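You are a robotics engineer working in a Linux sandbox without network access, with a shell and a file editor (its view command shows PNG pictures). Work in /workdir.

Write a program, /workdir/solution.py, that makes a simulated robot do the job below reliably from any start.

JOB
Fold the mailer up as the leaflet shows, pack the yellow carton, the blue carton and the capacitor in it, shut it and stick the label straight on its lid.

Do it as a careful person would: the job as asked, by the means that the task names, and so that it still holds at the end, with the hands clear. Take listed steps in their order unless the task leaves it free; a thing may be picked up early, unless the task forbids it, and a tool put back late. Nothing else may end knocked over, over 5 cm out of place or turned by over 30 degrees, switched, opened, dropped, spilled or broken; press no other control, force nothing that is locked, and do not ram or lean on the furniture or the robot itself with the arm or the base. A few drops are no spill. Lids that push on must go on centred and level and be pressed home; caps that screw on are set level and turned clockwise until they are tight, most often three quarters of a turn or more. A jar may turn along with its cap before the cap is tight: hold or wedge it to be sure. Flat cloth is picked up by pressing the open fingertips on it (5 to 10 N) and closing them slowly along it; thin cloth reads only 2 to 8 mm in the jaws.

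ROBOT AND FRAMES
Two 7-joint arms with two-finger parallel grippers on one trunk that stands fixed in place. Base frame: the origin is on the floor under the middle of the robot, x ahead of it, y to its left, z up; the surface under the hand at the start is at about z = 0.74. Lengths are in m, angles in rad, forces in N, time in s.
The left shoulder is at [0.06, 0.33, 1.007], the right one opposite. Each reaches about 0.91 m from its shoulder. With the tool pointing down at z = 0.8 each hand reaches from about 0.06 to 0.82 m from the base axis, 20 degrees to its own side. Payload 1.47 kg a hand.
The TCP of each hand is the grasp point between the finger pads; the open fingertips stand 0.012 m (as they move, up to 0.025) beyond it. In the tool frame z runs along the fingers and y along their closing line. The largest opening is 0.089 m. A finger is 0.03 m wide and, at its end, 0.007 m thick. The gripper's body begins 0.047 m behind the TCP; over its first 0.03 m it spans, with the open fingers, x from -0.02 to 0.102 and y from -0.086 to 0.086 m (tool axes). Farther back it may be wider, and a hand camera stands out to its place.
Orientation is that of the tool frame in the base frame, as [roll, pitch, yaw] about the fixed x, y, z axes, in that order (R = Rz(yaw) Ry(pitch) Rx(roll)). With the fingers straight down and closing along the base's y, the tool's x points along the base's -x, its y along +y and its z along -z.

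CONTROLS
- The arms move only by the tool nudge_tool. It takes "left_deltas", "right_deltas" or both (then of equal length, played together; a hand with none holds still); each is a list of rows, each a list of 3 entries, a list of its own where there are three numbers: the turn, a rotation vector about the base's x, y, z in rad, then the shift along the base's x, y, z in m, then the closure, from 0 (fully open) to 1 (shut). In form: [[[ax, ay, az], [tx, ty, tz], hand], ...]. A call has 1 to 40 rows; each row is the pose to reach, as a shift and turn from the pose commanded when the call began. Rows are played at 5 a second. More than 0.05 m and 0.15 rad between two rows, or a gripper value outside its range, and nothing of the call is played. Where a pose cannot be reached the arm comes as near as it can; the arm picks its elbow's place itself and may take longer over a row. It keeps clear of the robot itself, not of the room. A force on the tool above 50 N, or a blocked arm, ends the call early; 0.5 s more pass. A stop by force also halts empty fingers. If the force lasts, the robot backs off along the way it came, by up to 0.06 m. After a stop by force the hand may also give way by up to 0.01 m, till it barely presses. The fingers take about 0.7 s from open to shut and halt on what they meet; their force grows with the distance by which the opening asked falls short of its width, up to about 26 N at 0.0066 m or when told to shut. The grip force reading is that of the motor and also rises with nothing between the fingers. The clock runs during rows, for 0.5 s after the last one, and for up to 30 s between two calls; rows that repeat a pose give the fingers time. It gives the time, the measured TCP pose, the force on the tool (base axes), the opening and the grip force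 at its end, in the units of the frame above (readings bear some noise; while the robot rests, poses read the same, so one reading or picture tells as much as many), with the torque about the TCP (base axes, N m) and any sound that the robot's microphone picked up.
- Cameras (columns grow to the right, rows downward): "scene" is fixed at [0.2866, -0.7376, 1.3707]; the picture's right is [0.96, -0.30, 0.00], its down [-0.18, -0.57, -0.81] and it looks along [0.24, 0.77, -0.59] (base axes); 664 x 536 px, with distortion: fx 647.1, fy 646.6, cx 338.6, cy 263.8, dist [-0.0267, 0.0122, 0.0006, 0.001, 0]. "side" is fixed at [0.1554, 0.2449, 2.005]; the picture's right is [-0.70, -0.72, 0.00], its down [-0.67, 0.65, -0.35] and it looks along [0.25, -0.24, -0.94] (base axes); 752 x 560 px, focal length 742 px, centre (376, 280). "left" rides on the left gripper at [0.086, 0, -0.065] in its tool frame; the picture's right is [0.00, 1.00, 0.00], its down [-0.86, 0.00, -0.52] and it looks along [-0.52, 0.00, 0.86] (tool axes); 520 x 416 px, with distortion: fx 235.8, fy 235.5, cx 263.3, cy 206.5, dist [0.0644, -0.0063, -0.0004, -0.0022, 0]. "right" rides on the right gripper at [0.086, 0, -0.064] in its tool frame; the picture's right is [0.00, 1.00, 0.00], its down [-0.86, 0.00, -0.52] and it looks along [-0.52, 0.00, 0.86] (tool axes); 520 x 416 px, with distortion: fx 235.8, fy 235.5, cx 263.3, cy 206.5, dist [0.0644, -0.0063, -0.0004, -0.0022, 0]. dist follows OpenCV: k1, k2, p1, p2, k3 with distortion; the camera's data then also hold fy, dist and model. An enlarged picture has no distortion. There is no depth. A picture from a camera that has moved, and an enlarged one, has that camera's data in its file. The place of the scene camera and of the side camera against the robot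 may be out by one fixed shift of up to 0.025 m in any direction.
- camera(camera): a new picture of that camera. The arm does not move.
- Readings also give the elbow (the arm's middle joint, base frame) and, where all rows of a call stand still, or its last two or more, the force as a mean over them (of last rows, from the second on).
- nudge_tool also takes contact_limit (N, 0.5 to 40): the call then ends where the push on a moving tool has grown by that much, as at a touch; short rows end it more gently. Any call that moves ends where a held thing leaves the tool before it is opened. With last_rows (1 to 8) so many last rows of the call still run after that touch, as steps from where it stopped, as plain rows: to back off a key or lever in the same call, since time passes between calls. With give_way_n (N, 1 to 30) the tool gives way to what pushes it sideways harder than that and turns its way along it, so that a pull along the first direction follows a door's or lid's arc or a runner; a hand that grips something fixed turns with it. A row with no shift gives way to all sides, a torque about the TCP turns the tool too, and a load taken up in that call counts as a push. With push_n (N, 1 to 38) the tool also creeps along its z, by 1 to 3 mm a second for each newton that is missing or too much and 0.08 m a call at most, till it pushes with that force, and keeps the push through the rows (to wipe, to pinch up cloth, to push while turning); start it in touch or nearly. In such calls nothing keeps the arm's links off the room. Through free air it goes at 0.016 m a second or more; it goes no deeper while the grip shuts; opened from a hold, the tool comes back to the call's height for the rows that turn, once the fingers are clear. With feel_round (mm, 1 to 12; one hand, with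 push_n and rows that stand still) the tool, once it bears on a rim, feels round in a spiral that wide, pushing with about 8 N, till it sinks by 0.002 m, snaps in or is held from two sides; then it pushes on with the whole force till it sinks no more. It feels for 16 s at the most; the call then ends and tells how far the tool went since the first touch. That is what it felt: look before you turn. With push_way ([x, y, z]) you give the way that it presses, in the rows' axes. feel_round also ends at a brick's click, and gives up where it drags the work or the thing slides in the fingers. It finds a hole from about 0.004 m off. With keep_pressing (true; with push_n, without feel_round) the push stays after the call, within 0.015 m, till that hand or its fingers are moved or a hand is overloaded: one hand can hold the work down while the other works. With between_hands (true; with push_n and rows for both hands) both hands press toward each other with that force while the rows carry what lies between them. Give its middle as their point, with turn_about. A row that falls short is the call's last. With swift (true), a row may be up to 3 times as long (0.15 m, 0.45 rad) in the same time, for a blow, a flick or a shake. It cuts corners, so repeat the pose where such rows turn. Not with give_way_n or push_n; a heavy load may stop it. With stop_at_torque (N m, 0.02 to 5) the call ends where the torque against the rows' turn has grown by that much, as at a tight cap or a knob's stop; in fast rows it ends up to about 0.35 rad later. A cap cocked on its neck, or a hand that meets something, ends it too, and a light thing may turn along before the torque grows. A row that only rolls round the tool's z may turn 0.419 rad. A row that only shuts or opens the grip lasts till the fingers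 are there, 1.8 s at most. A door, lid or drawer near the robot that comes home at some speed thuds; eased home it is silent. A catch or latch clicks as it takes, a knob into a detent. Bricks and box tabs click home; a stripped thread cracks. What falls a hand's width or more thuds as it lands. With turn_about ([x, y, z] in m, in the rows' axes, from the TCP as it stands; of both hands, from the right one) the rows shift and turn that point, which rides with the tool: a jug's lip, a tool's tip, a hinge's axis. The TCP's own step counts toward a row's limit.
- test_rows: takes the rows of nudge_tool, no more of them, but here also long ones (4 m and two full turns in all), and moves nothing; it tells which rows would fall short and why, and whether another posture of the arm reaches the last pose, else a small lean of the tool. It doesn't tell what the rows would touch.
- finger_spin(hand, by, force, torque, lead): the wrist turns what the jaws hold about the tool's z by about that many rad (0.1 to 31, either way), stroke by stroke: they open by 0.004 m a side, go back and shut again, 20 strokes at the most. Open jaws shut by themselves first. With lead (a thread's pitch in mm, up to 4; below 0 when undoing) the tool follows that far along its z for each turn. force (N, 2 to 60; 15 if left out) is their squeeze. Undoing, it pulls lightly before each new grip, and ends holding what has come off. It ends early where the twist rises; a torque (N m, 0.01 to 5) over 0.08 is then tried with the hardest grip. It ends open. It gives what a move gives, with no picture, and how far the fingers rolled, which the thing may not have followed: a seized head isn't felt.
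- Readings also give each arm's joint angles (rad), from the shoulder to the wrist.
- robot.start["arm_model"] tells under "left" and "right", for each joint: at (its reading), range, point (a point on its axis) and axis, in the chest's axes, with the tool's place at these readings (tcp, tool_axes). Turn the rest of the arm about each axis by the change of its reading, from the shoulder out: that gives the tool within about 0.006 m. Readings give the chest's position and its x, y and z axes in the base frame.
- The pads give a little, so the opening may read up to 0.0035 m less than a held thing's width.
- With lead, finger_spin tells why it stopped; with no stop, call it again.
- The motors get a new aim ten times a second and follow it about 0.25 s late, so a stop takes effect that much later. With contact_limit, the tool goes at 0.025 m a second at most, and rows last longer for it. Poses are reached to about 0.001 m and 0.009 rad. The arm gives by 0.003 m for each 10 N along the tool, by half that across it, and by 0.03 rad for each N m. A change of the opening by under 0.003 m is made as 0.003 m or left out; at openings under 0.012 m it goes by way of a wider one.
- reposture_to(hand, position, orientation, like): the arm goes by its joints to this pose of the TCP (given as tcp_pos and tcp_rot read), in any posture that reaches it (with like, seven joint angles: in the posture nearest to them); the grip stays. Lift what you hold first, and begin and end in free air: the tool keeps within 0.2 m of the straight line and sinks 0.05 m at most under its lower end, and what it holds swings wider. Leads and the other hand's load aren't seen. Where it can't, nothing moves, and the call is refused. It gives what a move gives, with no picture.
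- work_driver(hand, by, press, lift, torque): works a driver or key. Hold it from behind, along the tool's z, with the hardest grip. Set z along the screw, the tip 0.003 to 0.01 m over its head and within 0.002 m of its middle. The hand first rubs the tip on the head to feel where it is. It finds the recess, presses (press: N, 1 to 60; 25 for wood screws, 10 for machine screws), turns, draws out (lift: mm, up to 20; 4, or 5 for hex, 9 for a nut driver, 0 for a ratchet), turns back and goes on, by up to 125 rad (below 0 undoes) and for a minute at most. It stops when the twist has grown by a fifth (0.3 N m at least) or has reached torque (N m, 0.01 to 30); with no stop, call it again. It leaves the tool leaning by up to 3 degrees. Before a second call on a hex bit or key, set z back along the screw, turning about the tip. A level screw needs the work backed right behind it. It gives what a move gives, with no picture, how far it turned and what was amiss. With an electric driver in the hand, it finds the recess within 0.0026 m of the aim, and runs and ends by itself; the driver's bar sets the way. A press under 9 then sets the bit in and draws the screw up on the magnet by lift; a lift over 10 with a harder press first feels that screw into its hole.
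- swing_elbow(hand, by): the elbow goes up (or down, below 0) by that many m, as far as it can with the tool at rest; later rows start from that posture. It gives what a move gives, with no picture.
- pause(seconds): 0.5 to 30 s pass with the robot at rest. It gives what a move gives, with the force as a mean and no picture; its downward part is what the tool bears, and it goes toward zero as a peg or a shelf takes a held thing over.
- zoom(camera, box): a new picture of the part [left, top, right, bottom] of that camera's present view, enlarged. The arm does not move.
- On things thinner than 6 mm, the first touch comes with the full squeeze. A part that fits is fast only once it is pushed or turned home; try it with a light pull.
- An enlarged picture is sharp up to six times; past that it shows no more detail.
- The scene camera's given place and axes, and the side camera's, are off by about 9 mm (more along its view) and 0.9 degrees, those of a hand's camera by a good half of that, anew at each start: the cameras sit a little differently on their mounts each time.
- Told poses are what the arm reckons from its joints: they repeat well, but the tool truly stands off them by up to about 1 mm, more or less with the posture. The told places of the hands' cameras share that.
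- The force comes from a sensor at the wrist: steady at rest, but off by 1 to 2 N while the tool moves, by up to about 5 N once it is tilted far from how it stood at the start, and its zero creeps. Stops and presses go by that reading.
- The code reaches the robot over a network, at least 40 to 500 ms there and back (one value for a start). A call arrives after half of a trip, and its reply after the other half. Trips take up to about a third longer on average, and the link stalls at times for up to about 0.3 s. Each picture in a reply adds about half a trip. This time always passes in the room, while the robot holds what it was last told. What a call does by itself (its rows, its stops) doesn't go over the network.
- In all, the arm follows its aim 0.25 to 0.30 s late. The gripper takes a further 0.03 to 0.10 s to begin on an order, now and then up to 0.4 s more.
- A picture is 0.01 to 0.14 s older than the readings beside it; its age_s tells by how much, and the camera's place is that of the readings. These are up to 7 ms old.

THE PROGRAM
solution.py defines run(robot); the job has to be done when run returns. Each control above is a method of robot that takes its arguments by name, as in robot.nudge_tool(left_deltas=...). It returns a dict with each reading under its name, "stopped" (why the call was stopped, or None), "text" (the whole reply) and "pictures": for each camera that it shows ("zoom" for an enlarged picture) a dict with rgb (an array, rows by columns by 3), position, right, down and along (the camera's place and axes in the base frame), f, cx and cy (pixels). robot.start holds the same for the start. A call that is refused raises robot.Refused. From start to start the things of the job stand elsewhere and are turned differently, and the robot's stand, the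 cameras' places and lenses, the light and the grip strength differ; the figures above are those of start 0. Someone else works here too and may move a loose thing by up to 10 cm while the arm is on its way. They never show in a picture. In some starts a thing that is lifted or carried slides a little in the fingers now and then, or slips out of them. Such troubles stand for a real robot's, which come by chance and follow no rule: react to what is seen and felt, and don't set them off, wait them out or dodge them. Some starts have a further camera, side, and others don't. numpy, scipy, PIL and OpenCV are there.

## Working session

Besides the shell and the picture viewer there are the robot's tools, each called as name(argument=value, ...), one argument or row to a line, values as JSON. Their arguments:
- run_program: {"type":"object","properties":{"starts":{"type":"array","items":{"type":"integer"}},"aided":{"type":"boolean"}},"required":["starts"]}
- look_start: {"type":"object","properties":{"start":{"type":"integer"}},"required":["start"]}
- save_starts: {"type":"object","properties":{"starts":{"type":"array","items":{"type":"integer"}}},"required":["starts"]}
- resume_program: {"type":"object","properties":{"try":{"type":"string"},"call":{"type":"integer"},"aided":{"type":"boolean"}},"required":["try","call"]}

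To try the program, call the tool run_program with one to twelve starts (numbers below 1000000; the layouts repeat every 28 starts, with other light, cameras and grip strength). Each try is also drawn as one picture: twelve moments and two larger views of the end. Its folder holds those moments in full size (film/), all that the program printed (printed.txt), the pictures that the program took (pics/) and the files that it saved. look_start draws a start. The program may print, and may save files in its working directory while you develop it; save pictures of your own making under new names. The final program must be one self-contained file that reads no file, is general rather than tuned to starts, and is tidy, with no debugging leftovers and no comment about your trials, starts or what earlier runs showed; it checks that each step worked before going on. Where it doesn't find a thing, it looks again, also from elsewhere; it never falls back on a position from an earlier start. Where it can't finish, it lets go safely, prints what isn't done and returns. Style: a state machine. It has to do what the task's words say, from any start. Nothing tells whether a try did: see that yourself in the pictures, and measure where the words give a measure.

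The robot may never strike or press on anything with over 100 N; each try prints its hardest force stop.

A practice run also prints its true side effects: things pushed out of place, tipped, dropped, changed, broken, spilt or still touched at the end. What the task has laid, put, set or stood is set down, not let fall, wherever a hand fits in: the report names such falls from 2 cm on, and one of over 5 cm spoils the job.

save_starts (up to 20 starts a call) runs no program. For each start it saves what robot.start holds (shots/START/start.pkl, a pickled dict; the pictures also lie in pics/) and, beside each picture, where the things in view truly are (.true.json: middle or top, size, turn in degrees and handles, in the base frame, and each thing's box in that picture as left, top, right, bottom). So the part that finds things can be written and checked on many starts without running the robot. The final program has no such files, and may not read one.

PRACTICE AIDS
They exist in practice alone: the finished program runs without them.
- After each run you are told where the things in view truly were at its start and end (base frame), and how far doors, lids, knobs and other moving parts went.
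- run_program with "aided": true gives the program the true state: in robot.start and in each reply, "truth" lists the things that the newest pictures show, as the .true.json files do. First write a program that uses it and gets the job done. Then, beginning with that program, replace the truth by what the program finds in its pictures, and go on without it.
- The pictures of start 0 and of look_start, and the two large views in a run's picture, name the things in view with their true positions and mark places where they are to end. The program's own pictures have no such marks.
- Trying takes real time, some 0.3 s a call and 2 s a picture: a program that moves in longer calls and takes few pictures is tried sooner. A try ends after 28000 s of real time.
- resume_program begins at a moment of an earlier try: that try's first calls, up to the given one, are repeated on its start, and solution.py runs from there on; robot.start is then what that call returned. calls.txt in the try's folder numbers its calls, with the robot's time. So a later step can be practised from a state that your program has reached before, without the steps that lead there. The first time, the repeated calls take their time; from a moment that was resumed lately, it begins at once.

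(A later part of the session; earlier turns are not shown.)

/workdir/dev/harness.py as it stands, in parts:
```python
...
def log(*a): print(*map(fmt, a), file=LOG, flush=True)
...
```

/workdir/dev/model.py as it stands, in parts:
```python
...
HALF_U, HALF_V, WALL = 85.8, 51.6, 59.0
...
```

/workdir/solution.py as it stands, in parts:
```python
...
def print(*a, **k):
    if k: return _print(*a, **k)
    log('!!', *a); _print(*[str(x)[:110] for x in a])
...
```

```bash
cd /workdir && cat dev/harness.py dev/build.py dev/l.sh dev/mont.py; cat runs/072_start18/log.txt | cut -c1-260 | head -80
```

```text
# ================================================================ development harness (not part of the final program)
import pickle, time, os, sys, traceback
from PIL import Image
LOG = open('log.txt', 'w')
def fmt(x):
    if isinstance(x, np.ndarray): return '[' + ','.join('%.1f' % v for v in x.ravel()).replace('.0', '') + ']'
    return '%.2f' % x if isinstance(x, (float, np.floating)) else str(x)
def log(*a): print(*map(fmt, a), file=LOG, flush=True)
_print = print
def print(*a, **k):
    if k: return _print(*a, **k)
    log('!!', *a); _print(*[str(x)[:110] for x in a])
NAMES = {'front wall': 'front', 'back wall': 'back', 'tuck flap': 'tuck', 'outer wall': 'outer', 'wall top': 'top', 'inner wall': 'inner', 'lid wing': 'wing'}
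def true_name(n):
    n = n[7:]
    for k, v in NAMES.items(): n = n.replace(k, v)
    return n
def short(n): return n.replace('left ', 'L').replace('right ', 'R').replace('front ear', 'fe').replace('back ear', 'be').replace('front', 'F').replace('back', 'B').replace('outer', 'out').replace('inner', 'in').replace('wing', 'w')
class Proxy:
    def __init__(s, robot): s._r = robot; s.calls = 0; s.T = {}; s.fresh = {}; s.time = 0; s.shots = []; s.take(robot.start)
    def take(s, z):
        s.time = z.get('time', s.time); s.fresh = {t['name']: t for t in z.get('truth', [])}; s.T.update(s.fresh)
    def __getattr__(s, k):
        f = getattr(s._r, k)
        if k in ('start', 'Refused'): return f
        def g(**kw):
            s.calls += 1; z = f(**kw); s.take(z); return z
        return g
G = {}
def true_frame(n):
    t = G['r'].T.get(n)
    return t and Frame(1000 * t['centre'][0], 1000 * t['centre'][1], t['yaw'])
def true_angles(T): return {true_name(n): t['now'] for n, t in T.items() if 'now' in t}
def off(F, n, m=360):
    t = true_frame(n)
    return np.r_[t.local(F.origin)[:2], (F.yaw - t.yaw + m / 2) % m - m / 2] if t else ''
def dump(tag, obj):
    G['n'] = G.get('n', 0) + 1
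    pickle.dump(obj, open('d%04d_%s.pkl' % (G['r'].calls, tag), 'wb'))
_shoot = Eyes.shoot
def shoot(self, hand, solids=None, margin=30.0):
    r = G['r']; zoom = r._r.zoom; got = {}
    v = _shoot(self, hand, solids, margin)
    return v
_init = View.__init__
def vinit(self, shot, hand, poses, error):
    self.raw = ({k: shot[k] for k in ('position', 'right', 'down', 'along', 'f', 'cx', 'cy')}, cv2.imencode('.jpg', shot['rgb'], [1, 97])[1], hand, {h: vars(p) for h, p in poses.items()})
    _init(self, shot, hand, poses, error)
View.__init__ = vinit
def raw(views): return [(*v.raw, v.error) for v in views]
_fm = fit_mailer
def fit_mailer(views, mailer, slack, creases=()):
    t0 = time.process_time(); seen, fit = _fm(views, mailer, slack, creases); T = G['r'].T; A = true_angles(T)
    dump('mailer', dict(views=raw(views), frame=frame_values(mailer.frame), angles=mailer.angles, slack=slack, creases=creases, T=T))
    show = [n for n in creases if creases[n] > 5 or abs(seen.angles[n] - A.get(n, seen.angles[n])) > 5]
    log('  look', G['r'].calls, ''.join(v.hand[0] for v in views), 'sup', fit.support, 'err', off(seen.frame, 'mailer'), *['%s=%.0f/%.0f' % (short(n), seen.angles[n], A.get(n, np.nan)) for n in show], 'moved', np.r_[mailer.frame.local(seen.frame.origin)[:2], wrap(seen.frame.yaw - mailer.frame.yaw)])
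    return seen, fit
_fi = fit_item
def fit_item(views, name, item, slack):
    seen, fit = _fi(views, name, item, slack)
    dump('item', dict(views=raw(views), name=name, frame=frame_values(item.frame) + [item.frame.origin[2]], size=item.size, slack=slack, T=G['r'].T))
    log('  item', G['r'].calls, name[:4], 'sup', fit.support, 'err', off(seen.frame, name, 90 if name[0] == 'b' else 180))
    return seen, fit
_fl = fit_laid_label
def fit_laid_label(view, place, raised):
    fit = _fl(view, place, raised); t = true_frame('label')
    dump('laid', dict(views=raw([view]), frame=frame_values(place) + [place.origin[2]], raised=raised, T=G['r'].T))
    log('  laid', G['r'].calls, 'sup', fit.support, fit.values, 'true', np.r_[place.local(t.origin)[:2], wrap(t.yaw - place.yaw)] if t else '')
    return fit
_cal = calibrate
def calibrate(views, mailer):
    b, E, fit = _cal(views, mailer); dump('survey', dict(views=raw(views), T=G['r'].T)); log('  cal sup', fit.support, 'err', off(b.frame, 'mailer'), *E.values())
    return b, E, fit
_att = Arms.attempt
def attempt(self, paths, *a, **k):
    out = _att(self, paths, *a, **k); r = self.reply; job = G['job']
    F = job.mailer.frame if job.mailer else job.place
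    notes = [l[:170] for l in r['text'].split('\n') if 'heard' in l]
    where = [f.name for f in traceback.extract_stack() if f.name not in ('attempt', 'move', 'run', 'enter', 'enter2', '<module>', 'travel', '<lambda>')][-1]
    line = [G['r'].calls, 't%.0f' % r['time'], where]
    for h in HANDS:
        if h in paths or h in self.bearing:
            line += [h[0], F.local(self.measured(h).about(self.aim[h].point).at), self.force(h) @ F.axes, 'g%.1f' % self.gap(h), 'J' + fmt(np.round(np.degrees(r[h + '_joint angles'])))]
    A = true_angles(G['r'].fresh); last = G.setdefault('A', {})
    ch = {n: v for n, v in A.items() if abs(v - last.get(n, 0)) >= 2}; last.update(ch)
    line += ['|'] + ['%s=%.0f' % (short(n), v) for n, v in ch.items()]
    if 'mailer' in G['r'].fresh:
        e = -off(F, 'mailer')
        if np.abs(e).max() > 1.5: line += ['M', e]
    if 'label' in G['r'].fresh and 'label' in where:
        t = G['r'].fresh['label']; line += ['LAB', F.local(1000 * np.array(t['centre'])), 'yaw%.0f' % (t['yaw'] - F.yaw), 'tilt', t.get('tilt')]
    bad = out[0] or any('short' in n for n in notes)
    log('  *' if bad else '  .', *line, (out[0] or '').replace('out of reach, approached as far as the arm can','').replace('; the commanded pose is now the measured one','')[:150], *notes)
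    return out
Arms.attempt = attempt
_rp = Arms.reposture
def reposture(self, hand, pose, elbow=0):
    q0 = self.reply[hand + '_joint angles']; t0 = G['r'].time; _rp(self, hand, pose, elbow)
    log('  . repo', G['r'].calls, hand[0], elbow, np.round(np.degrees(q0)), np.round(np.degrees(self.reply[hand + '_joint angles'])), '%.1fs' % (G['r'].time - t0))
Arms.reposture = reposture
_cr = Arms.can_reach
def can_reach(self, hand, poses):
    t = self.robot.test_rows(**{hand + '_deltas': self.deltas(hand, poses)})['text']
    log('  reach', G['r'].calls, len(poses), t.replace('\n', ' ')[:220]); return 'short' not in t
Arms.can_reach = can_reach
def pack_state(job):
    P = lambda p: vars(p)
    FV = lambda f: [*frame_values(f), f.origin[2]]
    return dict(aim={h: P(p) for h, p in job.arms.aim.items()}, bearing=job.arms.bearing, reply={k: v for k, v in job.arms.reply.items() if k != 'pictures'},
                eyes=(job.eyes.errors, job.eyes.mounts), place=FV(job.place), mailer=job.mailer and (FV(job.mailer.frame), job.mailer.angles), table=job.table and vars(job.table),
                label=job.label and (FV(job.label.frame), job.label.size), items={n: (FV(i.frame), i.size) for n, i in job.items.items()}, hold=job.hold, calls=G['r'].calls, T=G['r'].T,
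                extra={k: v for k, v in vars(job).items() if isinstance(v, (bool, int, float, str, set, list))})
def unpack_state(S, robot):
    job = Job.__new__(Job); job.robot = robot; job.working = (); job.unsure = False; vars(job).update(S['extra'])
    a = job.arms = Arms.__new__(Arms); a.robot = robot; a.reply = S['reply']; a.bearing = S['bearing']; a.clicks = 0; a.aim = {h: Pose(**p) for h, p in S['aim'].items()}
    e = job.eyes = Eyes.__new__(Eyes); e.robot = robot; e.arms = a; e.errors, e.mounts = S['eyes']
    job.place = Frame(*S['place']); job.mailer = S['mailer'] and Mailer(Frame(*S['mailer'][0]), S['mailer'][1]); job.hold = S['hold']
    job.table = None
    if S['table']: job.table = Table.__new__(Table); vars(job.table).update(S['table'])
    job.label = S['label'] and Item(Frame(*S['label'][0]), S['label'][1]); job.items = {n: Item(Frame(*f), z) for n, (f, z) in S['items'].items()}
    robot.calls = S['calls']; robot.T = {**S['T'], **robot.T}
    return job
class Halt(BaseException): pass
_enter = Job.enter
def enter2(self, state):
    pickle.dump(pack_state(self), open('state_%s_%d.pkl' % (state.replace(' ', '_'), G['r'].calls), 'wb'))
    log('==', state, 'call', G['r'].calls, 't%.0f' % G['r'].time, 'real%.0f' % (time.time() - G['t0']), 'J', *[np.round(np.degrees(self.arms.reply[h + '_joint angles'])) for h in HANDS], *(['place', np.array(frame_values(self.place)), 'edge', self.table.edge] if state == 'align' else []))
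    if state == STOP: raise Halt
    _enter(self, state)
Job.enter = enter2
_wd = Job.withdraw
def withdraw(self):
    G['fails'] = G.get('fails', 0) + 1
    if G['fails'] > MAXFAIL: raise Halt
    _wd(self)
Job.withdraw = withdraw
def run(robot):
    r = G['r'] = Proxy(robot); G['t0'] = time.time()
    job = G['job'] = unpack_state(pickle.loads(RESUME), r) if RESUME else Job(r)
    try: job.run(FIRST)
    except Halt: pass
    except Exception: log(traceback.format_exc()); _print(traceback.format_exc()[-500:])
    log('== end call', r.calls, 't%.0f' % r.time, 'real%.0f' % (time.time() - G['t0']))
#!/usr/bin/env python3
"""build.py [final] [stop=STATE] [fails=N] [resume=path/state_NAME_CALL.pkl] -> solution.py"""
import sys,os,base64,zlib
os.chdir('/workdir'); o=dict(a.split('=',1) if '=' in a else (a,1) for a in sys.argv[1:])
s=''.join(open('dev/%s.py'%f).read() for f in ('motion','model','vision','plan','folds','job'))
if 'final' not in o:
    first,blob='survey','None'
    if 'resume' in o:
        first=o.get('first') or ' '.join(os.path.basename(o['resume'])[:-4].split('_')[1:-1])
        blob='__import__("zlib").decompress(__import__("base64").b64decode(%r))'%base64.b64encode(zlib.compress(open(o['resume'],'rb').read())).decode()
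    s+=open('dev/harness.py').read()+'\nSTOP=%r; MAXFAIL=%d; FIRST=%r\nRESUME=%s\n'%(o.get('stop'),int(o.get('fails',0)),first,blob)
    if 'patch' in o: s+=open(o['patch']).read()
open('solution.py','w').write(s); compile(s,'solution.py','exec'); print(len(s.split('\n')),'lines')
#!/bin/bash
# l.sh [-v] [run-prefix] : logs of the last run_program call (-v: with every move); FROM=regex, TO=regex limit the range
cd /workdir; V='^  \. '; [ "$1" = -v ] && { V='^zzz'; shift; }
E=\$; [ -n "$TO" ] && E="/$TO/"; p=${1:-$(ls runs | tail -1 | cut -d_ -f1)}
for d in runs/$p $( [ -d runs/$p ] || echo runs/$p* ); do [ -d $d ] || continue; echo "### $d"; sed -n "/${FROM:-.}/,$E p" $d/log.txt 2>/dev/null | grep -av "$V" | grep -av "${X:-^zzz}" | sed -E "${JJ:+s/zzz//;#}s/ J\[[-0-9,]*\]//g" | cut -c1-${W:-230} | tail -n ${N:-200}; done; date +%T
#!/usr/bin/env python3
"""mont.py out cols width files..."""
import sys
from PIL import Image, ImageDraw
out,cols,w=sys.argv[1],int(sys.argv[2]),int(sys.argv[3]); fs=sys.argv[4:]
ims=[Image.open(f).convert('RGB') for f in fs]
h=max(int(i.size[1]*w/i.size[0]) for i in ims)
rows=(len(ims)+cols-1)//cols
W=Image.new('RGB',(cols*w,rows*h))
for k,(i,f) in enumerate(zip(ims,fs)):
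    j=i.resize((w,int(i.size[1]*w/i.size[0])),Image.LANCZOS)
    d=ImageDraw.Draw(j); n=f.split('/')[-1][:-4]; d.rectangle([0,0,7*len(n),12],fill='black'); d.text((1,0),n,fill='yellow')
    W.paste(j,((k%cols)*w,(k//cols)*h))
W.save(out)
== right lock call 217 t597 real0 J [-13,9,25,142,36,25,77] [47,26,-14,74,23,73,-138]
  . 218 t602 roll_side l [-44.9,-56.2,34.8] [-1.5,-0.6,13.2] g2.9 J[-13,9,25,142,36,25,77] r [54.8,125.6,160.1] [0.2,-0.8,-0.9] g0.0 J[30,54,-10,58,59,62,-100] | Lfe=89 Ltop=90 F=90 Lin=89 Lout=90 Lbe=89 Rw=10 B=88 M [0.8,-2.4,0.1] 
snap a {'Rw': 10, 'B': 88, 'Lw': 1}
  . 220 t605 roll_side l [-44.7,-56.6,34.6] [-1.8,-0.7,11.6] g3.2 J[-13,8,25,142,37,25,77] r [49.8,28.6,175.4] [1,0.5,-0.3] g0.0 J[39,33,-12,87,52,55,-98] | lid=8 M [1.8,-2.5,0.1] 
snap b {'Rw': 10, 'lid': 8, 'Lw': 1}
  . 222 t608 roll_side l [-44.5,-56.4,34.7] [-0.3,-0.2,11.1] g2.9 J[-13,9,25,142,36,25,77] r [100.7,126.4,160.7] [0.1,-0.3,-0.9] g0.0 J[26,51,-10,63,58,64,-104] | B=91 lid=1 M [1.8,-2.5,0.1] 
snap c {'Rw': 10, 'B': 91, 'Lw': 1, 'lid': 1}
  . 224 t611 roll_side l [-44.5,-56.5,34.7] [-0.5,-0.3,11.2] g2.9 J[-13,9,25,142,36,25,77] r [244.2,-0.3,147.8] [0,-0.5,-0.6] g0.0 J[33,19,-19,110,46,53,-113] | Rfe=85 M [1.8,-2.5,0.1] 
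snap d {'B': 91, 'Lw': 1, 'lid': 1}
  . 226 t615 roll_side l [-44.6,-56.4,34.7] [0.1,-0.2,11.2] g2.9 J[-13,9,25,142,36,25,77] r [146.5,-0.1,96.7] [0.4,-0.5,-1.4] g0.0 J[39,26,-14,107,52,43,-109] | Rin=4 Rtop=5 Rout=59 M [1.8,-2.5,0.1] 
snap e {'Rw': 10, 'Rout': 58}
  . 228 t617 roll_side l [-47.8,-55.5,34.6] [-6.2,-0.6,11.8] g3.2 J[-13,8,24,142,36,25,78] r [96.2,0.6,111.4] [2.6,-0.1,-0.5] g0.0 J[45,28,-16,103,51,43,-103] | Rw=75 Rout=84 M [-3,-0.7,1.1] 
snap f {'Rw': 76, 'Rout': 84}
  . 230 t620 roll_side l [-47.5,-55.7,34.6] [-6,-1.7,12.8] g3.2 J[-13,8,25,142,36,25,78] r [66.9,1.3,108] [3.7,1.4,0.1] g0.0 J[49,31,-15,97,37,42,-112] | Rin=13 Rw=148 Rtop=18 Rout=90 M [-2,-0.9,1.1] 
snap g {'Rw': 148, 'Rout': 90}
  . 232 t624 roll_side l [-47,-55.6,34.5] [-4.8,-0.2,11.7] g3.2 J[-13,9,25,142,36,25,78] r [45.7,0,90.8] [1.6,0.3,1] g0.0 J[53,39,-15,84,14,51,-138] | Rw=166 Rtop=48 lid=-2 M [-1.1,-2,0.1] 
snap h {'Rw': 166, 'lid': -2, 'Rout': 90}
== end call 233 t624 real71
```

```bash
cd /workdir && python3 dev/mont.py v/m.png 2 760 runs/072_start18/s_d.png runs/072_start18/s_e.png runs/072_start18/s_f.png runs/072_start18/s_g.png && python3 -c "
from PIL import Image
print(Image.open('runs/072_start18/s_e.png').size)"; cat dev/clear.py; cat /tmp/c1.py; tail -30 runs/072_start18/solution.py | cut -c1-200
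```

```text
(664, 536)
"""clearance between a rough hand model and mailer panels"""
exec(open('/workdir/dev/offline.py').read())
def box_pts(x0,x1,y,b0,b1,n=4.0):
    g=np.stack(np.meshgrid(*[np.linspace(a,b,2+int((b-a)/n)) for a,b in ((x0,x1),(-y,y),(b0,b1))],indexing='ij'),-1).reshape(-1,3)
    return g[(g[:,0]==x0)|(g[:,0]==x1)|(abs(g[:,1])==y)|(g[:,2]==b0)|(g[:,2]==b1)]
def hand_pts(gap):
    h=gap/2; d=tip_reach(gap)-tip_reach(0)
    fing=np.vstack([box_pts(-15,15,6.5+h,0,10),box_pts(-15,15,12.5+h,10,45),box_pts(-16,16,30+h*.8,50,56),box_pts(-16,16,48+h*.6,58,72)])
    body=np.vstack([box_pts(-22,22,50,70,110),box_pts(-30,30,45,100,150),box_pts(-37,37,25,110,175),box_pts(-25,25,37,110,175),box_pts(-55,-32,17,106,141),box_pts(68,104,18,83,118)])+[0,0,d]
    p=np.vstack([fing,body]); p[:,2]*=-1; return p
def world_pts(pose,minback=0):
    p=hand_pts(pose.gap); p=p[p[:,2]<=-minback]
    return pose.about((0,0,0)).at+p@pose.axes.T
def clearance(box,pose,panel,minback=20):
    axes,shift=panel_placements(box.angles)[panel]
    q=(box.frame.local(world_pts(pose,minback))-shift)@axes
    o=np.array(PANELS[panel][3],np.float32)
    dz=np.maximum(np.abs(q[:,2]-1.5)-1.5,0); near=np.argsort(dz+np.maximum(np.linalg.norm(q[:,:2]-o.mean(0),axis=1)-60,0))[:1500]
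    d=np.array([max(-cv2.pointPolygonTest(o,(float(a),float(b)),True),0) for a,b in q[near,:2]])
    return np.hypot(d,dz[near]).min()
exec(open('/workdir/dev/clear.py').read())
F=Frame(500,0,-90)
def ear(box,side,angle,L,off,vl):
    s,name=SIDES[side],side+' back ear'
    lean=s*np.interp(angle,*L),np.interp(angle,*vl)
    flat=s*(EAR_U+np.interp(angle,*off)),HALF_V+11
    return touching(box.folded({name:angle}),name,flat,FACING[side],lean)
A=(-27,0,15,30,45,60,75,90,105,120,148)
for B in (83,75,88):
  box=Mailer(F,{'front':88,'back':B,'lid':1})
  for L,off,vl in ((([45,100,150],[35,25,15]),([45,90],[40,34]),([20,100,150],[0,-12,-15])),(([45,100,150],[43,27,15]),([45,90],[41,34]),([20,100,150],[0,-12,-15])),(([50,100,150],[43,27,15]),([45,90],[41,34]),([0,60,150],[0,-12,-15]))):
    print(B,'wing',*['%3.0f'%clearance(box,ear(box,'right',a,L,off,vl),'right wing') for a in A],' lid',*['%3.0f'%clearance(box,ear(box,'right',a,L,off,vl),'lid') for a in A[6:]], 'lowest %.1f'%min(world_pts(ear(box,'right',a,L,off,vl))[:,2].min()-740 for a in A))
def sidep(box, side, outer, curl,v,vl):
    s, reach, w = SIDES[side], np.interp(outer, [35, 65], [52, 44]), np.interp(curl, [20, 75], [1, 0])
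    box = box.folded({side + ' outer': outer, side + ' top': curl / 2, side + ' inner': curl / 2})
    return touching(box, side + ' inner', (s * (151.4 + reach), v), FACING[side] - 90 * s * w, (s * 30 * w, vl), centre=(8 * w, 0, 0))
P=[(60,10),(73,10),(85,10),(90,20),(90,35),(90,50),(90,65),(90,75)]
for W in (0,13):
  box=Mailer(F,{'front':88,'back':89,'lid':1,'right wing':W})
  for v,vl in ((0,-6),(-14,-6),(-14,-10),(-20,-8)):
    print(W,v,vl,'wing',*['%3.0f'%clearance(box,sidep(box,'right',*p,v,vl),'right wing') for p in P],'lid',*['%3.0f'%min(clearance(box,sidep(box,'right',*p,v,vl),n) for n in ('lid','tuck')) for p in P[3:]])
  print('straddle',*['%3.0f'%min(clearance(box,p,n) for n in ('right wing','lid','tuck')) for p in (roll_pose(box,'right',-15,102),roll_pose(box,'right',22,92),straddle_pose(box,'right',60,89,11),straddle_pose(box,'right',82.6,82.6,8))])
Job.withdraw = withdraw
def run(robot):
    r = G['r'] = Proxy(robot); G['t0'] = time.time()
    job = G['job'] = unpack_state(pickle.loads(RESUME), r) if RESUME else Job(r)
    try: job.run(FIRST)
    except Halt: pass
    except Exception: log(traceback.format_exc()); _print(traceback.format_exc()[-500:])
    log('== end call', r.calls, 't%.0f' % r.time, 'real%.0f' % (time.time() - G['t0']))

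STOP=None; MAXFAIL=0; FIRST='right lock'
RESUME=__import__("zlib").decompress(__import__("base64").b64decode('eJzsnXlYVuXW/y2TsrJssiwryjLLIYc0rQjsexTNNA0z50TEICcUZ1NRFGVQQRAFR0RUnOdZwXlWnMURNac00yxPo+e3PvsBs7JzXrp+x/f9A67r9vHZz73XWvvea3322nv

def snap(job,tag):
    z=job.robot.zoom(camera='scene',box=[130,60,530,380]); Image.fromarray(z['pictures']['zoom']['rgb']).save('s_%s.png'%tag)
    log('snap',tag,{short(n):round(v) for n,v in true_angles(G['r'].fresh).items() if 'wing' in n or n in('lid','back','right outer')})
def roll_side(self, side):
    arms, s = self.arms, SIDES[side]
    box=self.mailer
    way_in = way_behind_lid(box, side, 68)
    self.travel({side: way_in}); snap(self,'a')
    arms.move({side:[lid_pose(box, side, a) for a in (80, 90, 99)]}); snap(self,'b')
    arms.move({side:[lid_pose(box, side, a) for a in (90, 75)] + way_in[:0:-1]}); snap(self,'c')
    rise = [side_pose(box, side, a, 10) for a in np.linspace(box.angles[side + ' outer'] - 12, 85, 6)]
    arms.move({side: rise[0].moved(self.along(s * 45, 0, 110))}); snap(self,'d')
    arms.move({side: [rise[0].moved(self.along(s * 45, 0, 0))]+rise[:4]}); snap(self,'e')
    arms.move({side: rise[4:]}); snap(self,'f')
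    arms.move({side: [side_pose(box, side, 90, curl) for curl in (20, 35)]}); snap(self,'g')
    arms.move({side: [side_pose(box, side, 90, curl) for curl in (50, 65)]}); snap(self,'h')
    raise Halt
Job.roll_side=roll_side
```

View /workdir/v/m.png

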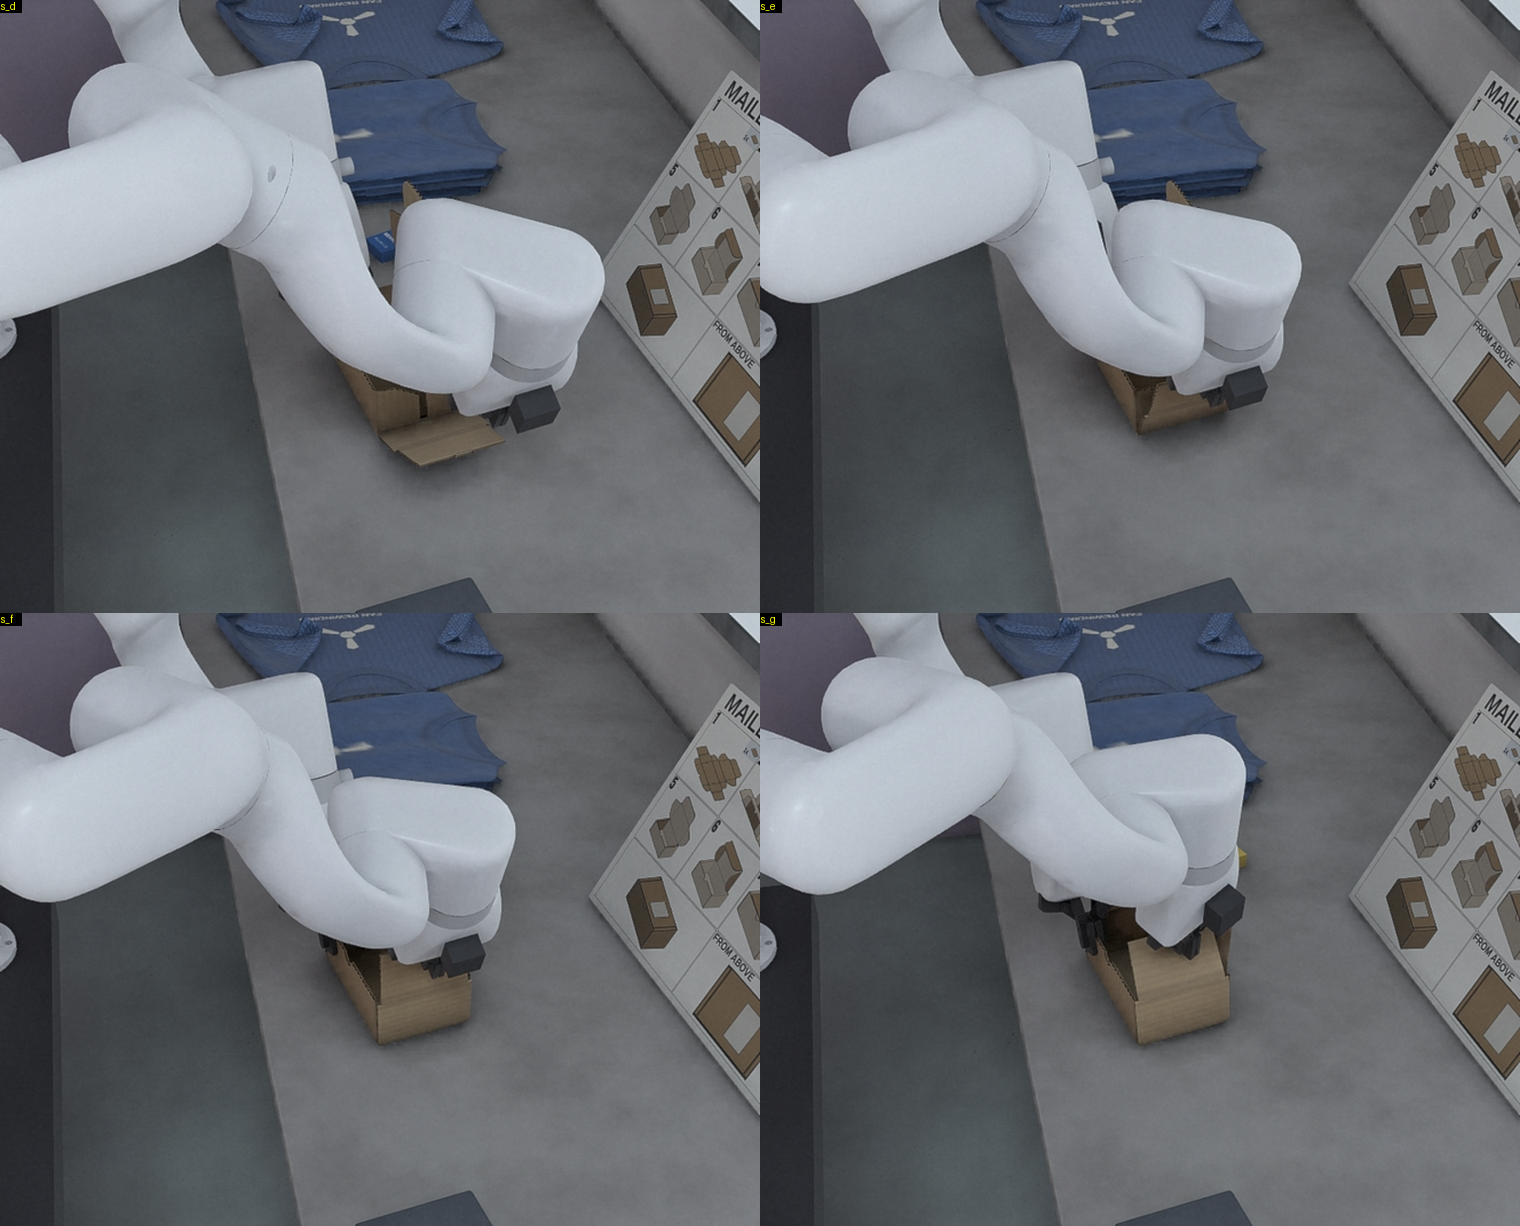

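```bash
cd /workdir
cat > /tmp/w.py <<'E'
import glob,re,sys
for d in sorted(glob.glob('runs/07[01]_*')):
    A={}; out=[]; st=''
    for l in open(d+'/log.txt',errors='ignore'):
        if l.startswith('=='):
            st=l[3:].split(' call')[0]
            if st in('left side','left lock','right side','right lock','yellow'): out.append('%s:B%s lid%s Lw%s Rw%s'%(st[0]+st.split()[-1][0],*[A.get(k,0) for k in('B','lid','Lw','Rw')]))
        if '|' in l:
            for k,v in re.findall(r'(\w+)=(-?\d+)',l.split('|')[1]): A[k]=int(v)
            if st=='left lock' and 'roll_side' in l and not out[-1].startswith('n'): out.append('nudge B%s lid%s'%(A.get('B'),A.get('lid')))
    print(d[5:],' | '.join(out[:6]))
E
python3 /tmp/w.py
```

```text
070_start1 ls:B77 lid0 Lw0 Rw0 | ll:B77 lid0 Lw0 Rw0 | nudge B86 lidNone | rs:B88 lid0 Lw0 Rw0 | rl:B88 lid0 Lw0 Rw0 | yy:B88 lid0 Lw0 Rw0
070_start12 ls:B79 lid0 Lw0 Rw0 | ls:B77 lid0 Lw0 Rw0 | ll:B77 lid0 Lw0 Rw0 | nudge B86 lidNone | rs:B88 lid0 Lw0 Rw0 | rl:B88 lid0 Lw0 Rw0
070_start13 
070_start2 ls:B76 lid0 Lw0 Rw0 | ll:B76 lid0 Lw0 Rw0 | nudge B86 lidNone | rs:B88 lid0 Lw0 Rw0 | rl:B88 lid0 Lw0 Rw0 | yy:B88 lid0 Lw0 Rw0
070_start21 ls:B78 lid0 Lw0 Rw0 | ll:B78 lid0 Lw0 Rw0 | nudge B88 lidNone | rs:B88 lid0 Lw0 Rw0 | rl:B88 lid0 Lw0 Rw0 | yy:B90 lid0 Lw0 Rw0
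070_start4 ls:B79 lid0 Lw0 Rw0 | ll:B79 lid0 Lw0 Rw0 | nudge B86 lidNone | rs:B86 lid0 Lw0 Rw0 | rl:B88 lid0 Lw0 Rw0 | yy:B88 lid0 Lw0 Rw0
070_start7 ls:B77 lid0 Lw0 Rw0 | ll:B77 lid0 Lw0 Rw0 | nudge B86 lidNone | rs:B88 lid0 Lw0 Rw0 | rl:B88 lid0 Lw0 Rw0 | yy:B88 lid0 Lw0 Rw0
070_start9 
071_start1 ls:B77 lid0 Lw0 Rw2 | ll:B77 lid0 Lw0 Rw2 | nudge B85 lidNone | rs:B88 lid0 Lw0 Rw2 | rl:B88 lid0 Lw0 Rw2 | yy:B90 lid0 Lw0 Rw2
071_start10 ls:B76 lid0 Lw0 Rw14 | ll:B76 lid0 Lw0 Rw14 | nudge B85 lidNone | rs:B88 lid0 Lw0 Rw14 | rl:B88 lid0 Lw0 Rw14 | rl:B88 lid-2 Lw0 Rw24
071_start11 ls:B75 lid0 Lw0 Rw0 | ll:B75 lid0 Lw0 Rw0 | nudge B85 lidNone | rs:B88 lid0 Lw0 Rw0 | rl:B88 lid0 Lw0 Rw0 | yy:B90 lid1 Lw0 Rw0
071_start13 
071_start14 ls:B76 lid0 Lw0 Rw0 | ll:B76 lid0 Lw0 Rw0 | nudge B85 lidNone | rs:B88 lid0 Lw0 Rw0 | rl:B88 lid0 Lw0 Rw0 | yy:B88 lid0 Lw0 Rw0
071_start15 ls:B78 lid0 Lw0 Rw0 | ll:B78 lid0 Lw0 Rw0 | nudge B86 lidNone | rs:B88 lid0 Lw0 Rw0 | rl:B88 lid0 Lw0 Rw0 | yy:B88 lid0 Lw0 Rw0
071_start18 ls:B77 lid0 Lw0 Rw8 | ll:B77 lid0 Lw0 Rw8 | nudge B87 lidNone | rs:B87 lid0 Lw0 Rw8 | rl:B87 lid0 Lw0 Rw8 | rl:B87 lid-2 Lw0 Rw19
071_start21 ls:B78 lid0 Lw0 Rw0 | ll:B78 lid0 Lw0 Rw0 | nudge B88 lidNone | rs:B88 lid0 Lw0 Rw0 | rl:B88 lid0 Lw0 Rw0 | yy:B90 lid0 Lw0 Rw0
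071_start5 ls:B74 lid0 Lw0 Rw0 | ll:B74 lid0 Lw0 Rw0 | nudge B84 lidNone | rs:B88 lid0 Lw0 Rw0 | rl:B88 lid0 Lw0 Rw0 | yy:B88 lid0 Lw0 Rw0
071_start6 ls:B76 lid0 Lw0 Rw0 | ll:B76 lid0 Lw0 Rw0 | nudge B86 lidNone | rs:B88 lid0 Lw0 Rw0 | rl:B88 lid0 Lw0 Rw0 | yy:B88 lid0 Lw0 Rw0
071_start8 ls:B78 lid0 Lw0 Rw0 | ll:B78 lid0 Lw0 Rw0 | nudge B87 lidNone | rs:B87 lid0 Lw0 Rw0 | rl:B87 lid0 Lw0 Rw0 | yy:B91 lid0 Lw0 Rw0
071_start9 
```

```bash
cd /workdir && cat dev/vision.py
```

```text
# ---------------------------------------------------------------- pictures
CAMERA_SLACK = np.array([5.0, 5.0, 8.0, 0.8, 0.8, 0.8])
CELL = 4.0
GRID = np.stack(np.meshgrid(np.arange(100, 1000, CELL), np.arange(-700, 800, CELL), indexing='ij'), axis=-1)
IN_REACH = (np.abs(GRID - [520, 0]) < [370, 620]).all(2)


def hand_solids(pose, own):
    """Boxes round a hand, a little too large; `own` leaves out what lies behind the hand's own camera."""
    half, finger = pose.gap / 2, 22 if own else 18
    boxes = [(-finger, finger, half + 18, -25, tip_reach(pose.gap) + 5), (-25, 25, half + 56, -70, -22)]
    if not own:
        boxes += [(-58, 42, half + 56, -160, -50), (30, 106, 22, -100, -52), (-60, 60, 60, -330, -150)]
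    return [pose.tcp + np.array([(x, y, z) for x in (x0, x1) for y in (-w, w) for z in (z0, z1)]) @ pose.axes.T
            for x0, x1, w, z0, z1 in boxes]


def paint(polygons, shape):
    """A mask of the convex hulls of these point sets, given as (column, row)."""
    mask = np.zeros(shape, np.uint8)
    for points in polygons:
        cv2.fillConvexPoly(mask, cv2.convexHull(np.round(np.clip(points, -9e3, 9e3) * 16).astype(np.int32)), 1, shift=4)
    return mask


def sample(image, points, outside=0.0):
    points = np.asarray(points, np.float32)
    return cv2.remap(image, points[..., 0], points[..., 1], cv2.INTER_LINEAR, borderValue=outside)


def disc(radius):
    return cv2.getStructuringElement(cv2.MORPH_ELLIPSE, (2 * int(radius) + 1,) * 2)


def ramp(value, low, high):
    return np.clip((value - low) / (high - low), 0, 1).astype(np.float32)


class View:
    """A picture from a hand's camera, balanced so that the table is grey and of brightness 1."""

    def __init__(self, shot, hand, poses, error):
        self.hand, self.poses = hand, poses
        self.told = 1000 * np.array(shot['position']), np.array([shot[k] for k in ('right', 'down', 'along')]).T
        self.f, self.centre = shot['f'], np.array([shot['cx'], shot['cy']])
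        rgb = cv2.GaussianBlur(shot['rgb'].astype(np.float32), (0, 0), 0.7) + 6
        self.shape = rgb.shape[:2]
        pixels = rgb[::5, ::5].reshape(-1, 3)
        pixels = pixels[pixels[:, 1] > np.median(pixels[:, 1]) / 2]
        hues, grey = np.log(pixels[:, [0, 2]] / pixels[:, 1:2]), np.zeros(2)
        for width in (0.12, 0.09, 0.07, 0.05, 0.04, 0.04):
            weight = np.exp(-np.minimum(((hues - grey) ** 2).sum(1) / width ** 2, 50))
            grey = weight @ hues / weight.sum()
        rgb /= np.exp([grey[0], 0, grey[1]]) * np.median(pixels[weight >= 0.3 * weight.max(), 1])
        self.bright, self.warm = rgb.mean(2), np.log(rgb[..., 0] / rgb[..., 2])
        self.green = np.log(rgb[..., 1] ** 2 / (rgb[..., 0] * rgb[..., 2]))
        self.correct(error)

    def correct(self, error):
        """Take in how the camera sits off its told place, and mask the hands."""
        self.error = error
        hands = [self.project(s) for hand, pose in self.poses.items() for s in hand_solids(pose, hand == self.hand)
                 if self.to_camera(s)[:, 2].max() > 20]
        self.seen = 1 - paint(hands, self.shape).astype(np.float32)

    def to_camera(self, points, error=None):
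        error = self.error if error is None else error
        return ((points - self.told[0]) @ self.told[1] - error[:3]) @ turn(error[3:])

    def project(self, points, error=None):
        p = self.to_camera(points, error)
        return self.centre + self.f * p[..., :2] / np.maximum(p[..., 2:], 10)

    def tint(self, thing):
        """How much each pixel looks like that thing, from 0 to 1."""
        if thing == 'mailer':
            return ramp(self.warm, 0.02, 0.23) * ramp(self.green, 0.3, 0.2)
        if thing == 'label':
            white = cv2.morphologyEx(self.bright, cv2.MORPH_CLOSE, disc(3))
            return ramp(white, 1.0, 1.45) * ramp(self.warm, 0.25, 0.1)
        if thing == 'capacitor':
            dark = cv2.morphologyEx(self.bright, cv2.MORPH_OPEN, disc(3))
            return ramp(dark, 0.9, 0.5) * ramp(self.warm, -0.35, -0.2) * ramp(self.warm, 0.22, 0.1)
        yellow = ramp(self.green, 0.07, 0.27) * ramp(self.warm, 0.1, 0.3)
        mask = yellow if thing == 'yellow carton' else ramp(self.warm, -0.1, -0.5)
        return cv2.morphologyEx(mask, cv2.MORPH_CLOSE, disc(2))

    def ground(self, image, height):
        """An image laid on the table's grid at this height, and how well the view sees each cell."""
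        points = np.dstack([GRID, np.full(GRID.shape[:2], TABLE_Z + height)])
        rays, pixels = points - self.told[0], self.project(points)
        steep = (rays[..., 2] ** 2 / (rays ** 2).sum(2)) ** 2
        return sample(image, pixels), (sample(self.seen, pixels) > 0.99) * steep


def mosaic(views, images, height):
    layers = [view.ground(image, height) for view, image in zip(views, images)]
    weight = sum(w for _, w in layers)
    return (sum(image * w for image, w in layers) / np.maximum(weight, 1e-6)).astype(np.float32), weight > 0


def best_match(score, kernel_at, yaws, allowed=True):
    """The place and turn at which a kernel, given for each turn, fits a map of the table best."""
    best = -np.inf, None
    for yaw in yaws:
        match = cv2.filter2D(score, -1, kernel_at(yaw).astype(np.float32), borderType=cv2.BORDER_CONSTANT)
        match = np.where(allowed, match, -9)
        cell = np.unravel_index(match.argmax(), match.shape)
        if match[cell] > best[0]:
            best = match[cell], Frame(*GRID[cell], yaw)
    return best


def stamp(outlines, yaw, radius):
    """A square mask of outlines, turned round its middle, in the cells of the table's grid."""
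    middle = int(radius / CELL)
    return paint([(np.array(o) @ yaw_matrix(yaw)[:2, :2].T)[:, ::-1] / CELL + middle for o in outlines],
                 (2 * middle + 1,) * 2)


def contrast_kernel(outlines, yaw, radius, ring_weight):
    inside = stamp(outlines, yaw, radius)
    ring = cv2.dilate(inside, disc(6)) - cv2.dilate(inside, disc(3))
    return inside / inside.sum() - ring_weight * ring / ring.sum()


class Fit:
    """Fits convex solids to the silhouette that a thing has in some views.

    image_of(values) gives, for each view, the solids' corners in the picture. The values start at
    `start` and are believed to lie within about `slack` of it.
    """

    def __init__(self, thing, views, image_of, start, slack):
        self.views, self.image_of = views, image_of
        self.tints = [view.tint(thing) for view in views]
        self.gains = [cv2.resize((2 * tint - 1) * view.seen, None, fx=0.5, fy=0.5, interpolation=cv2.INTER_AREA)
                      for view, tint in zip(views, self.tints)]
        self.start, self.slack = np.array(start, float), np.array(slack, float)
        self.values, self.support = self.start.copy(), 0.0

    def overlap(self, values):
        area = sum(cv2.mean(gain, mask)[0] * cv2.countNonZero(mask)
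                   for gain, solids in zip(self.gains, self.image_of(values))
                   for mask in [paint([s / 2 - 0.25 for s in solids], gain.shape)])
        return area - 30 * (((values - self.start) / self.slack) ** 2).sum()

    def roam(self):
        """Search widely over the first two values, for each of several choices of the third."""
        found = []
        for third in range(-3, 4):
            steps = np.array([(i, j, third) for i in range(-5, 6) for j in range(-5, 6)])
            self.values = max(self.start + np.pad(steps, ((0, 0), (0, len(self.start) - 3))) * self.slack, key=self.overlap)
            found.append(self.scan((0.3, 0.15)).values)
        self.values = max(found, key=self.overlap)
        return self.scan((0.5, 0.2, 0.1))

    def scan(self, steps=(1.0, 0.5)):
        """Search along one value after the other for the best overlap of areas."""
        for step in steps:
            for k in np.argsort(-self.slack):
                trials = np.tile(self.values, (13, 1))
                trials[:, k] += np.linspace(-3, 3, 13) * step * self.slack[k]
                self.values = max(trials, key=self.overlap)
        return self

    @staticmethod
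    def rim(view, tint, solids, search):
        """Points on the model's silhouette, and how far outside each the picture's own edge lies."""
        corners, mask = np.vstack(solids), paint(solids, view.shape).astype(np.float32)
        offsets = np.cumsum([0] + [len(s) for s in solids])
        hulls = [cv2.convexHull(s.astype(np.float32), returnPoints=False)[:, 0] + k for s, k in zip(solids, offsets)]
        i, j = np.concatenate(hulls), np.concatenate([np.roll(hull, -1) for hull in hulls])
        along = corners[j] - corners[i]
        length = np.linalg.norm(along, axis=1)
        count = np.minimum(length // 4, 200).astype(int)
        edge = np.repeat(np.arange(len(i)), count)
        share = (np.arange(len(edge)) - np.repeat(np.cumsum(count) - count, count) + 0.5) / count[edge]
        normal = along[edge, ::-1] * [1, -1] / length[edge, None]
        point = corners[i[edge]] + along[edge] * share[:, None]
        if not len(edge):
            return i[edge], j[edge], share, normal, point, share, share > 0
        steps = np.arange(-search - 4, search + 4.1, 0.5)
        line = point[:, None] + normal[:, None] * steps[:, None]
        free = sample(mask, point[:, None] + normal[:, None] * np.array([[2.0], [4.0], [7.0]])).max(1) < 0.3
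        free &= sample(view.seen, line[:, np.abs(steps) <= 5]).min(1) > 0.99
        profile = cv2.GaussianBlur(sample(tint, line), (11, 1), 1.6)
        drop = (profile[:, :-6] - profile[:, 6:])[:, 4:-4]
        peak = np.argmax((drop * (1 - 0.3 * (steps[7:-7] / search) ** 2))[:, 1:-1], axis=1) + 1
        a, b, c = (drop[np.arange(len(peak)), peak + k] for k in (-1, 0, 1))
        offset = steps[7:-7][peak] + np.clip(0.25 * (a - c) / np.minimum(a - 2 * b + c, -1e-6), -0.5, 0.5)
        return tuple(x[free] for x in (i[edge], j[edge], share, normal, point, offset, b > 0.25))

    def refine(self, searches=(12, 8, 5, 4, 4)):
        """Gauss-Newton steps on the distances between the model's edges and the picture's."""
        for search in searches:
            now = self.image_of(self.values)
            nudged = [self.image_of(self.values + 0.05 * step) for step in np.eye(len(self.values))]
            rows, offsets, totals = [], [], []
            for k, (view, tint) in enumerate(zip(self.views, self.tints)):
                i, j, share, normal, _, offset, found = self.rim(view, tint, now[k], search)
                rate = (np.array([np.vstack(n[k]) for n in nudged]) - np.vstack(now[k])) / 0.05
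                rate = rate[:, i] * (1 - share[:, None]) + rate[:, j] * share[:, None]
                rows.append((rate * normal).sum(2).T[found])
                offsets.append(offset[found])
                totals.append(max(len(found), 30))
            cuts = np.cumsum([len(o) for o in offsets[:-1]], dtype=int)
            rows, offsets = np.vstack(rows), np.concatenate(offsets)
            step, prior = np.zeros(len(self.values)), np.diag(self.slack ** -2)
            for width in search * np.array([1.0, 0.5, 0.3, 0.3]):
                weight = 0.5 / (1 + ((offsets - rows @ step) / width) ** 2) ** 2
                spread = np.linalg.inv((rows.T * weight) @ rows + prior)
                step = spread @ (rows.T @ (weight * offsets) + prior @ (self.start - self.values))
            self.values = self.values + step
        close = np.split(np.abs(offsets - rows @ step) < 2.8, cuts)
        self.support = min(part.sum() / total for part, total in zip(close, totals))
        return self


def frame_values(frame):
    return [frame.origin[0], frame.origin[1], frame.yaw]


def fit_mailer(views, mailer, slack, creases=()):
    """The mailer as the views show it. `slack` is for its place and turn; `creases` gives one for each fold."""
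    creases = dict(creases)

    def shape(values):
        angles = {**mailer.angles, **dict(zip(creases, values[3:]))}
        return Mailer(Frame(*values[:3]), {**angles, 'lid': min(angles['lid'], 91.0)})

    def image_of(values):
        solids = shape(values).solids()
        cuts = np.cumsum([len(s) for s in solids[:-1]])
        return [np.split(view.project(np.vstack(solids)), cuts) for view in views]

    fit = Fit('mailer', views, image_of, frame_values(mailer.frame) + [mailer.angles[name] for name in creases],
              [slack, slack, slack / 2, *creases.values()])
    (fit.roam() if slack > 20 else fit.scan()).refine()
    return shape(fit.values), fit


def fit_item(views, name, item, slack):
    def shape(values):
        return Item(Frame(*values, item.frame.origin[2]), item.size)

    fits = [Fit(name, views, lambda values: [[view.project(shape(values).solids()[0])] for view in views],
                np.add(frame_values(item.frame), (0, 0, askew)), [slack, slack, 2 * slack]).scan((1.0, 0.5, 0.25)).refine()
            for askew in ((0, 60, -60) if name == 'capacitor' else (0,))]
    fit = max(fits, key=lambda fit: fit.support + 0.1 * (fit is fits[0]))
    return shape(fit.values), fit


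def fit_laid_label(view, place, raised):
    """Fits a label on the lid whose near end is raised by that much. Its far end counts for no more than itself.

    The values are its shift across and along its place, its turn, and where its far end is seen.
    """
    def image_of(values):
        u, v, askew, far = values
        corners = np.array([(s * 25.0, *end) for s in (-1, 1) for end in ((v - 34, raised), (far, 0))])
        return [[view.project(place.world(corners @ yaw_matrix(askew).T + (u, 0, 0)))]]

    return Fit('label', [view], image_of, [0, 0, 0, 34 - 1.8 * raised], [6, 6, 6, 8]).scan((1.0, 0.5, 0.25)).refine()


def calibrate(views, mailer):
    """How the hands' cameras sit off their told places, found from views of the flat blank."""
    def image_of(values):
        solids = Mailer(Frame(*values[:3])).solids()
        cuts = np.cumsum([len(s) for s in solids[:-1]])
        errors = dict(zip(HANDS, values[3:].reshape(2, 6)))
        return [np.split(view.project(np.vstack(solids), errors[view.hand]), cuts) for view in views]

    fit = Fit('mailer', views, image_of, frame_values(mailer.frame) + [0] * 12, [10, 10, 5, *CAMERA_SLACK, *CAMERA_SLACK])
    fit.refine((16, 12, 8, 5, 3, 3))
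    return Mailer(Frame(*fit.values[:3])), dict(zip(HANDS, fit.values[3:].reshape(2, 6))), fit


def find_blank(views):
    card, _ = mosaic(views, [view.tint('mailer') for view in views], CARD)
    outlines = [panel[3] for panel in PANELS.values()]
    score, frame = best_match(card, lambda yaw: contrast_kernel(outlines, yaw, 300, 1.0), range(-180, 180, 6))
    return score, Mailer(frame)


def find_item(views, name, allowed):
    size = ITEMS[name]
    tint, _ = mosaic(views, [view.tint(name) for view in views], 0.6 * size[2])
    score, frame = best_match(tint, lambda yaw: contrast_kernel([rectangle(*size[:2])], yaw, 64, 2.0),
                              range(0, 180, 15), allowed)
    return score, Item(frame, size)


def find_label(views):
    """The label is a white patch that sticks out over the front of the dark feeder."""
    bright, known = mosaic(views, [view.bright for view in views], LABEL_HEIGHT)

    def kernel(yaw):
        label = stamp([LABEL], yaw, 140)
        feeder = stamp([FEEDER], yaw, 140) * (1 - cv2.dilate(label, disc(2)))
        return label / label.sum() - feeder / feeder.sum()

    score, frame = best_match(np.where(known, np.clip(bright, 0.6, 1.5) - 1, 0).astype(np.float32), kernel, range(-180, 180, 8))
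    return score, Item(Frame(*frame_values(frame), TABLE_Z + LABEL_HEIGHT), (50.0, 68.0, 0.0))


def find_table_edge(views, nearest_thing):
    """The table's near edge: the long straight step in brightness or colour across the robot's front."""
    steps = []
    for view in views:
        layers = [view.ground(image, 0.0) for image in (np.log(view.bright), 2 * view.warm)]
        seen = cv2.erode((layers[0][1] > 0).astype(np.uint8), disc(2)) > 0
        seen &= np.abs(GRID[..., 1]) < 450
        step = sum(np.abs(np.gradient(cv2.blur(image, (5, 1)), axis=0)) for image, _ in layers)
        steps.append([np.percentile(row[ok], 35) if ok.sum() > 100 else 0.0 for row, ok in zip(step, seen)])
    strength = np.max(steps, axis=0) * (GRID[:, 0, 0] < nearest_thing)
    if strength.max() < 0.03:
        return GRID[np.nonzero(strength)[0].min(), 0, 0]
    return GRID[np.nonzero(strength > 0.3 * strength.max())[0].max(), 0, 0] - CELL


def find_clutter(views, things):
    """Cells of the table that no view shows to be bare, or to be covered by one of these solids only."""
    bare = np.zeros(GRID.shape[:2], bool)
    for view in views:
        level = cv2.GaussianBlur(np.log(view.bright), (0, 0), 0.8)
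        slope = np.hypot(*np.gradient(level))
        hue = cv2.GaussianBlur(np.dstack([view.warm, view.green]), (0, 0), 1.5)
        odd = (slope > 0.03) | (np.linalg.norm(hue, axis=2) > 0.12) | (view.bright < 0.5)
        known = cv2.dilate(paint([view.project(solid) for solid in things], view.shape), disc(5))
        odd, weight = view.ground((odd & (known == 0) & (view.seen > 0)).astype(np.float32), 0.0)
        odd = cv2.morphologyEx((odd > 0.5).astype(np.uint8), cv2.MORPH_CLOSE, disc(7))
        bare |= (odd == 0) & (weight > 0.08)
    return ~bare


class Eyes:
    """Takes pictures with the hands' cameras."""

    def __init__(self, robot, arms):
        self.robot, self.arms = robot, arms
        self.errors = {hand: np.zeros(6) for hand in HANDS}
        self.mounts = {}
        for hand in HANDS:
            shot, pose = robot.camera(camera=hand)['pictures'][hand], arms.measured(hand)
            self.mounts[hand] = ((1000 * np.array(shot['position']) - pose.tcp) @ pose.axes,
                                 pose.axes.T @ np.array([shot[k] for k in ('right', 'down', 'along')]).T,
                                 shot['f'], np.array([shot['cx'], shot['cy']]), np.array(shot['rgb'].shape[1::-1]))

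    def aimed(self, hand, target, tilt, distance, spin, gap=0.0):
        """The pose in which the camera looks at a target, past the fingers, from `tilt` off the vertical."""
        place, axes = self.mounts[hand][:2]
        ray = unit(axes[:, 2] - 0.2 * axes[:, 1])
        lean = np.asarray(tilt) + np.degrees(np.arcsin(ray[0])) * np.array([cos(spin), sin(spin)])
        return Pose(target, spin, lean, gap, place + distance * ray - UP * tip_reach(gap)).about((0, 0, 0))

    def shoot(self, hand, solids=None, margin=30.0):
        """A picture, enlarged to show these solids with a margin round them."""
        place, axes, f, centre, size = self.mounts[hand]
        poses = {h: self.arms.measured(h) for h in HANDS}
        low, high = np.zeros(2), size
        if solids is not None:
            points = ((np.vstack(solids) - poses[hand].tcp) @ poses[hand].axes - place) @ axes
            depth = np.maximum(points[:, 2:], 50)
            pixels, border = centre + f * points[:, :2] / depth, f * margin / depth
            low = np.clip((pixels - border).min(0), 0, size - 90)
            high = np.clip((pixels + border).max(0), low + 90, size)
        shot = self.robot.zoom(camera=hand, box=[int(x) for x in (*low, *high)])['pictures']['zoom']
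        return View(shot, hand, poses, self.errors[hand])
```

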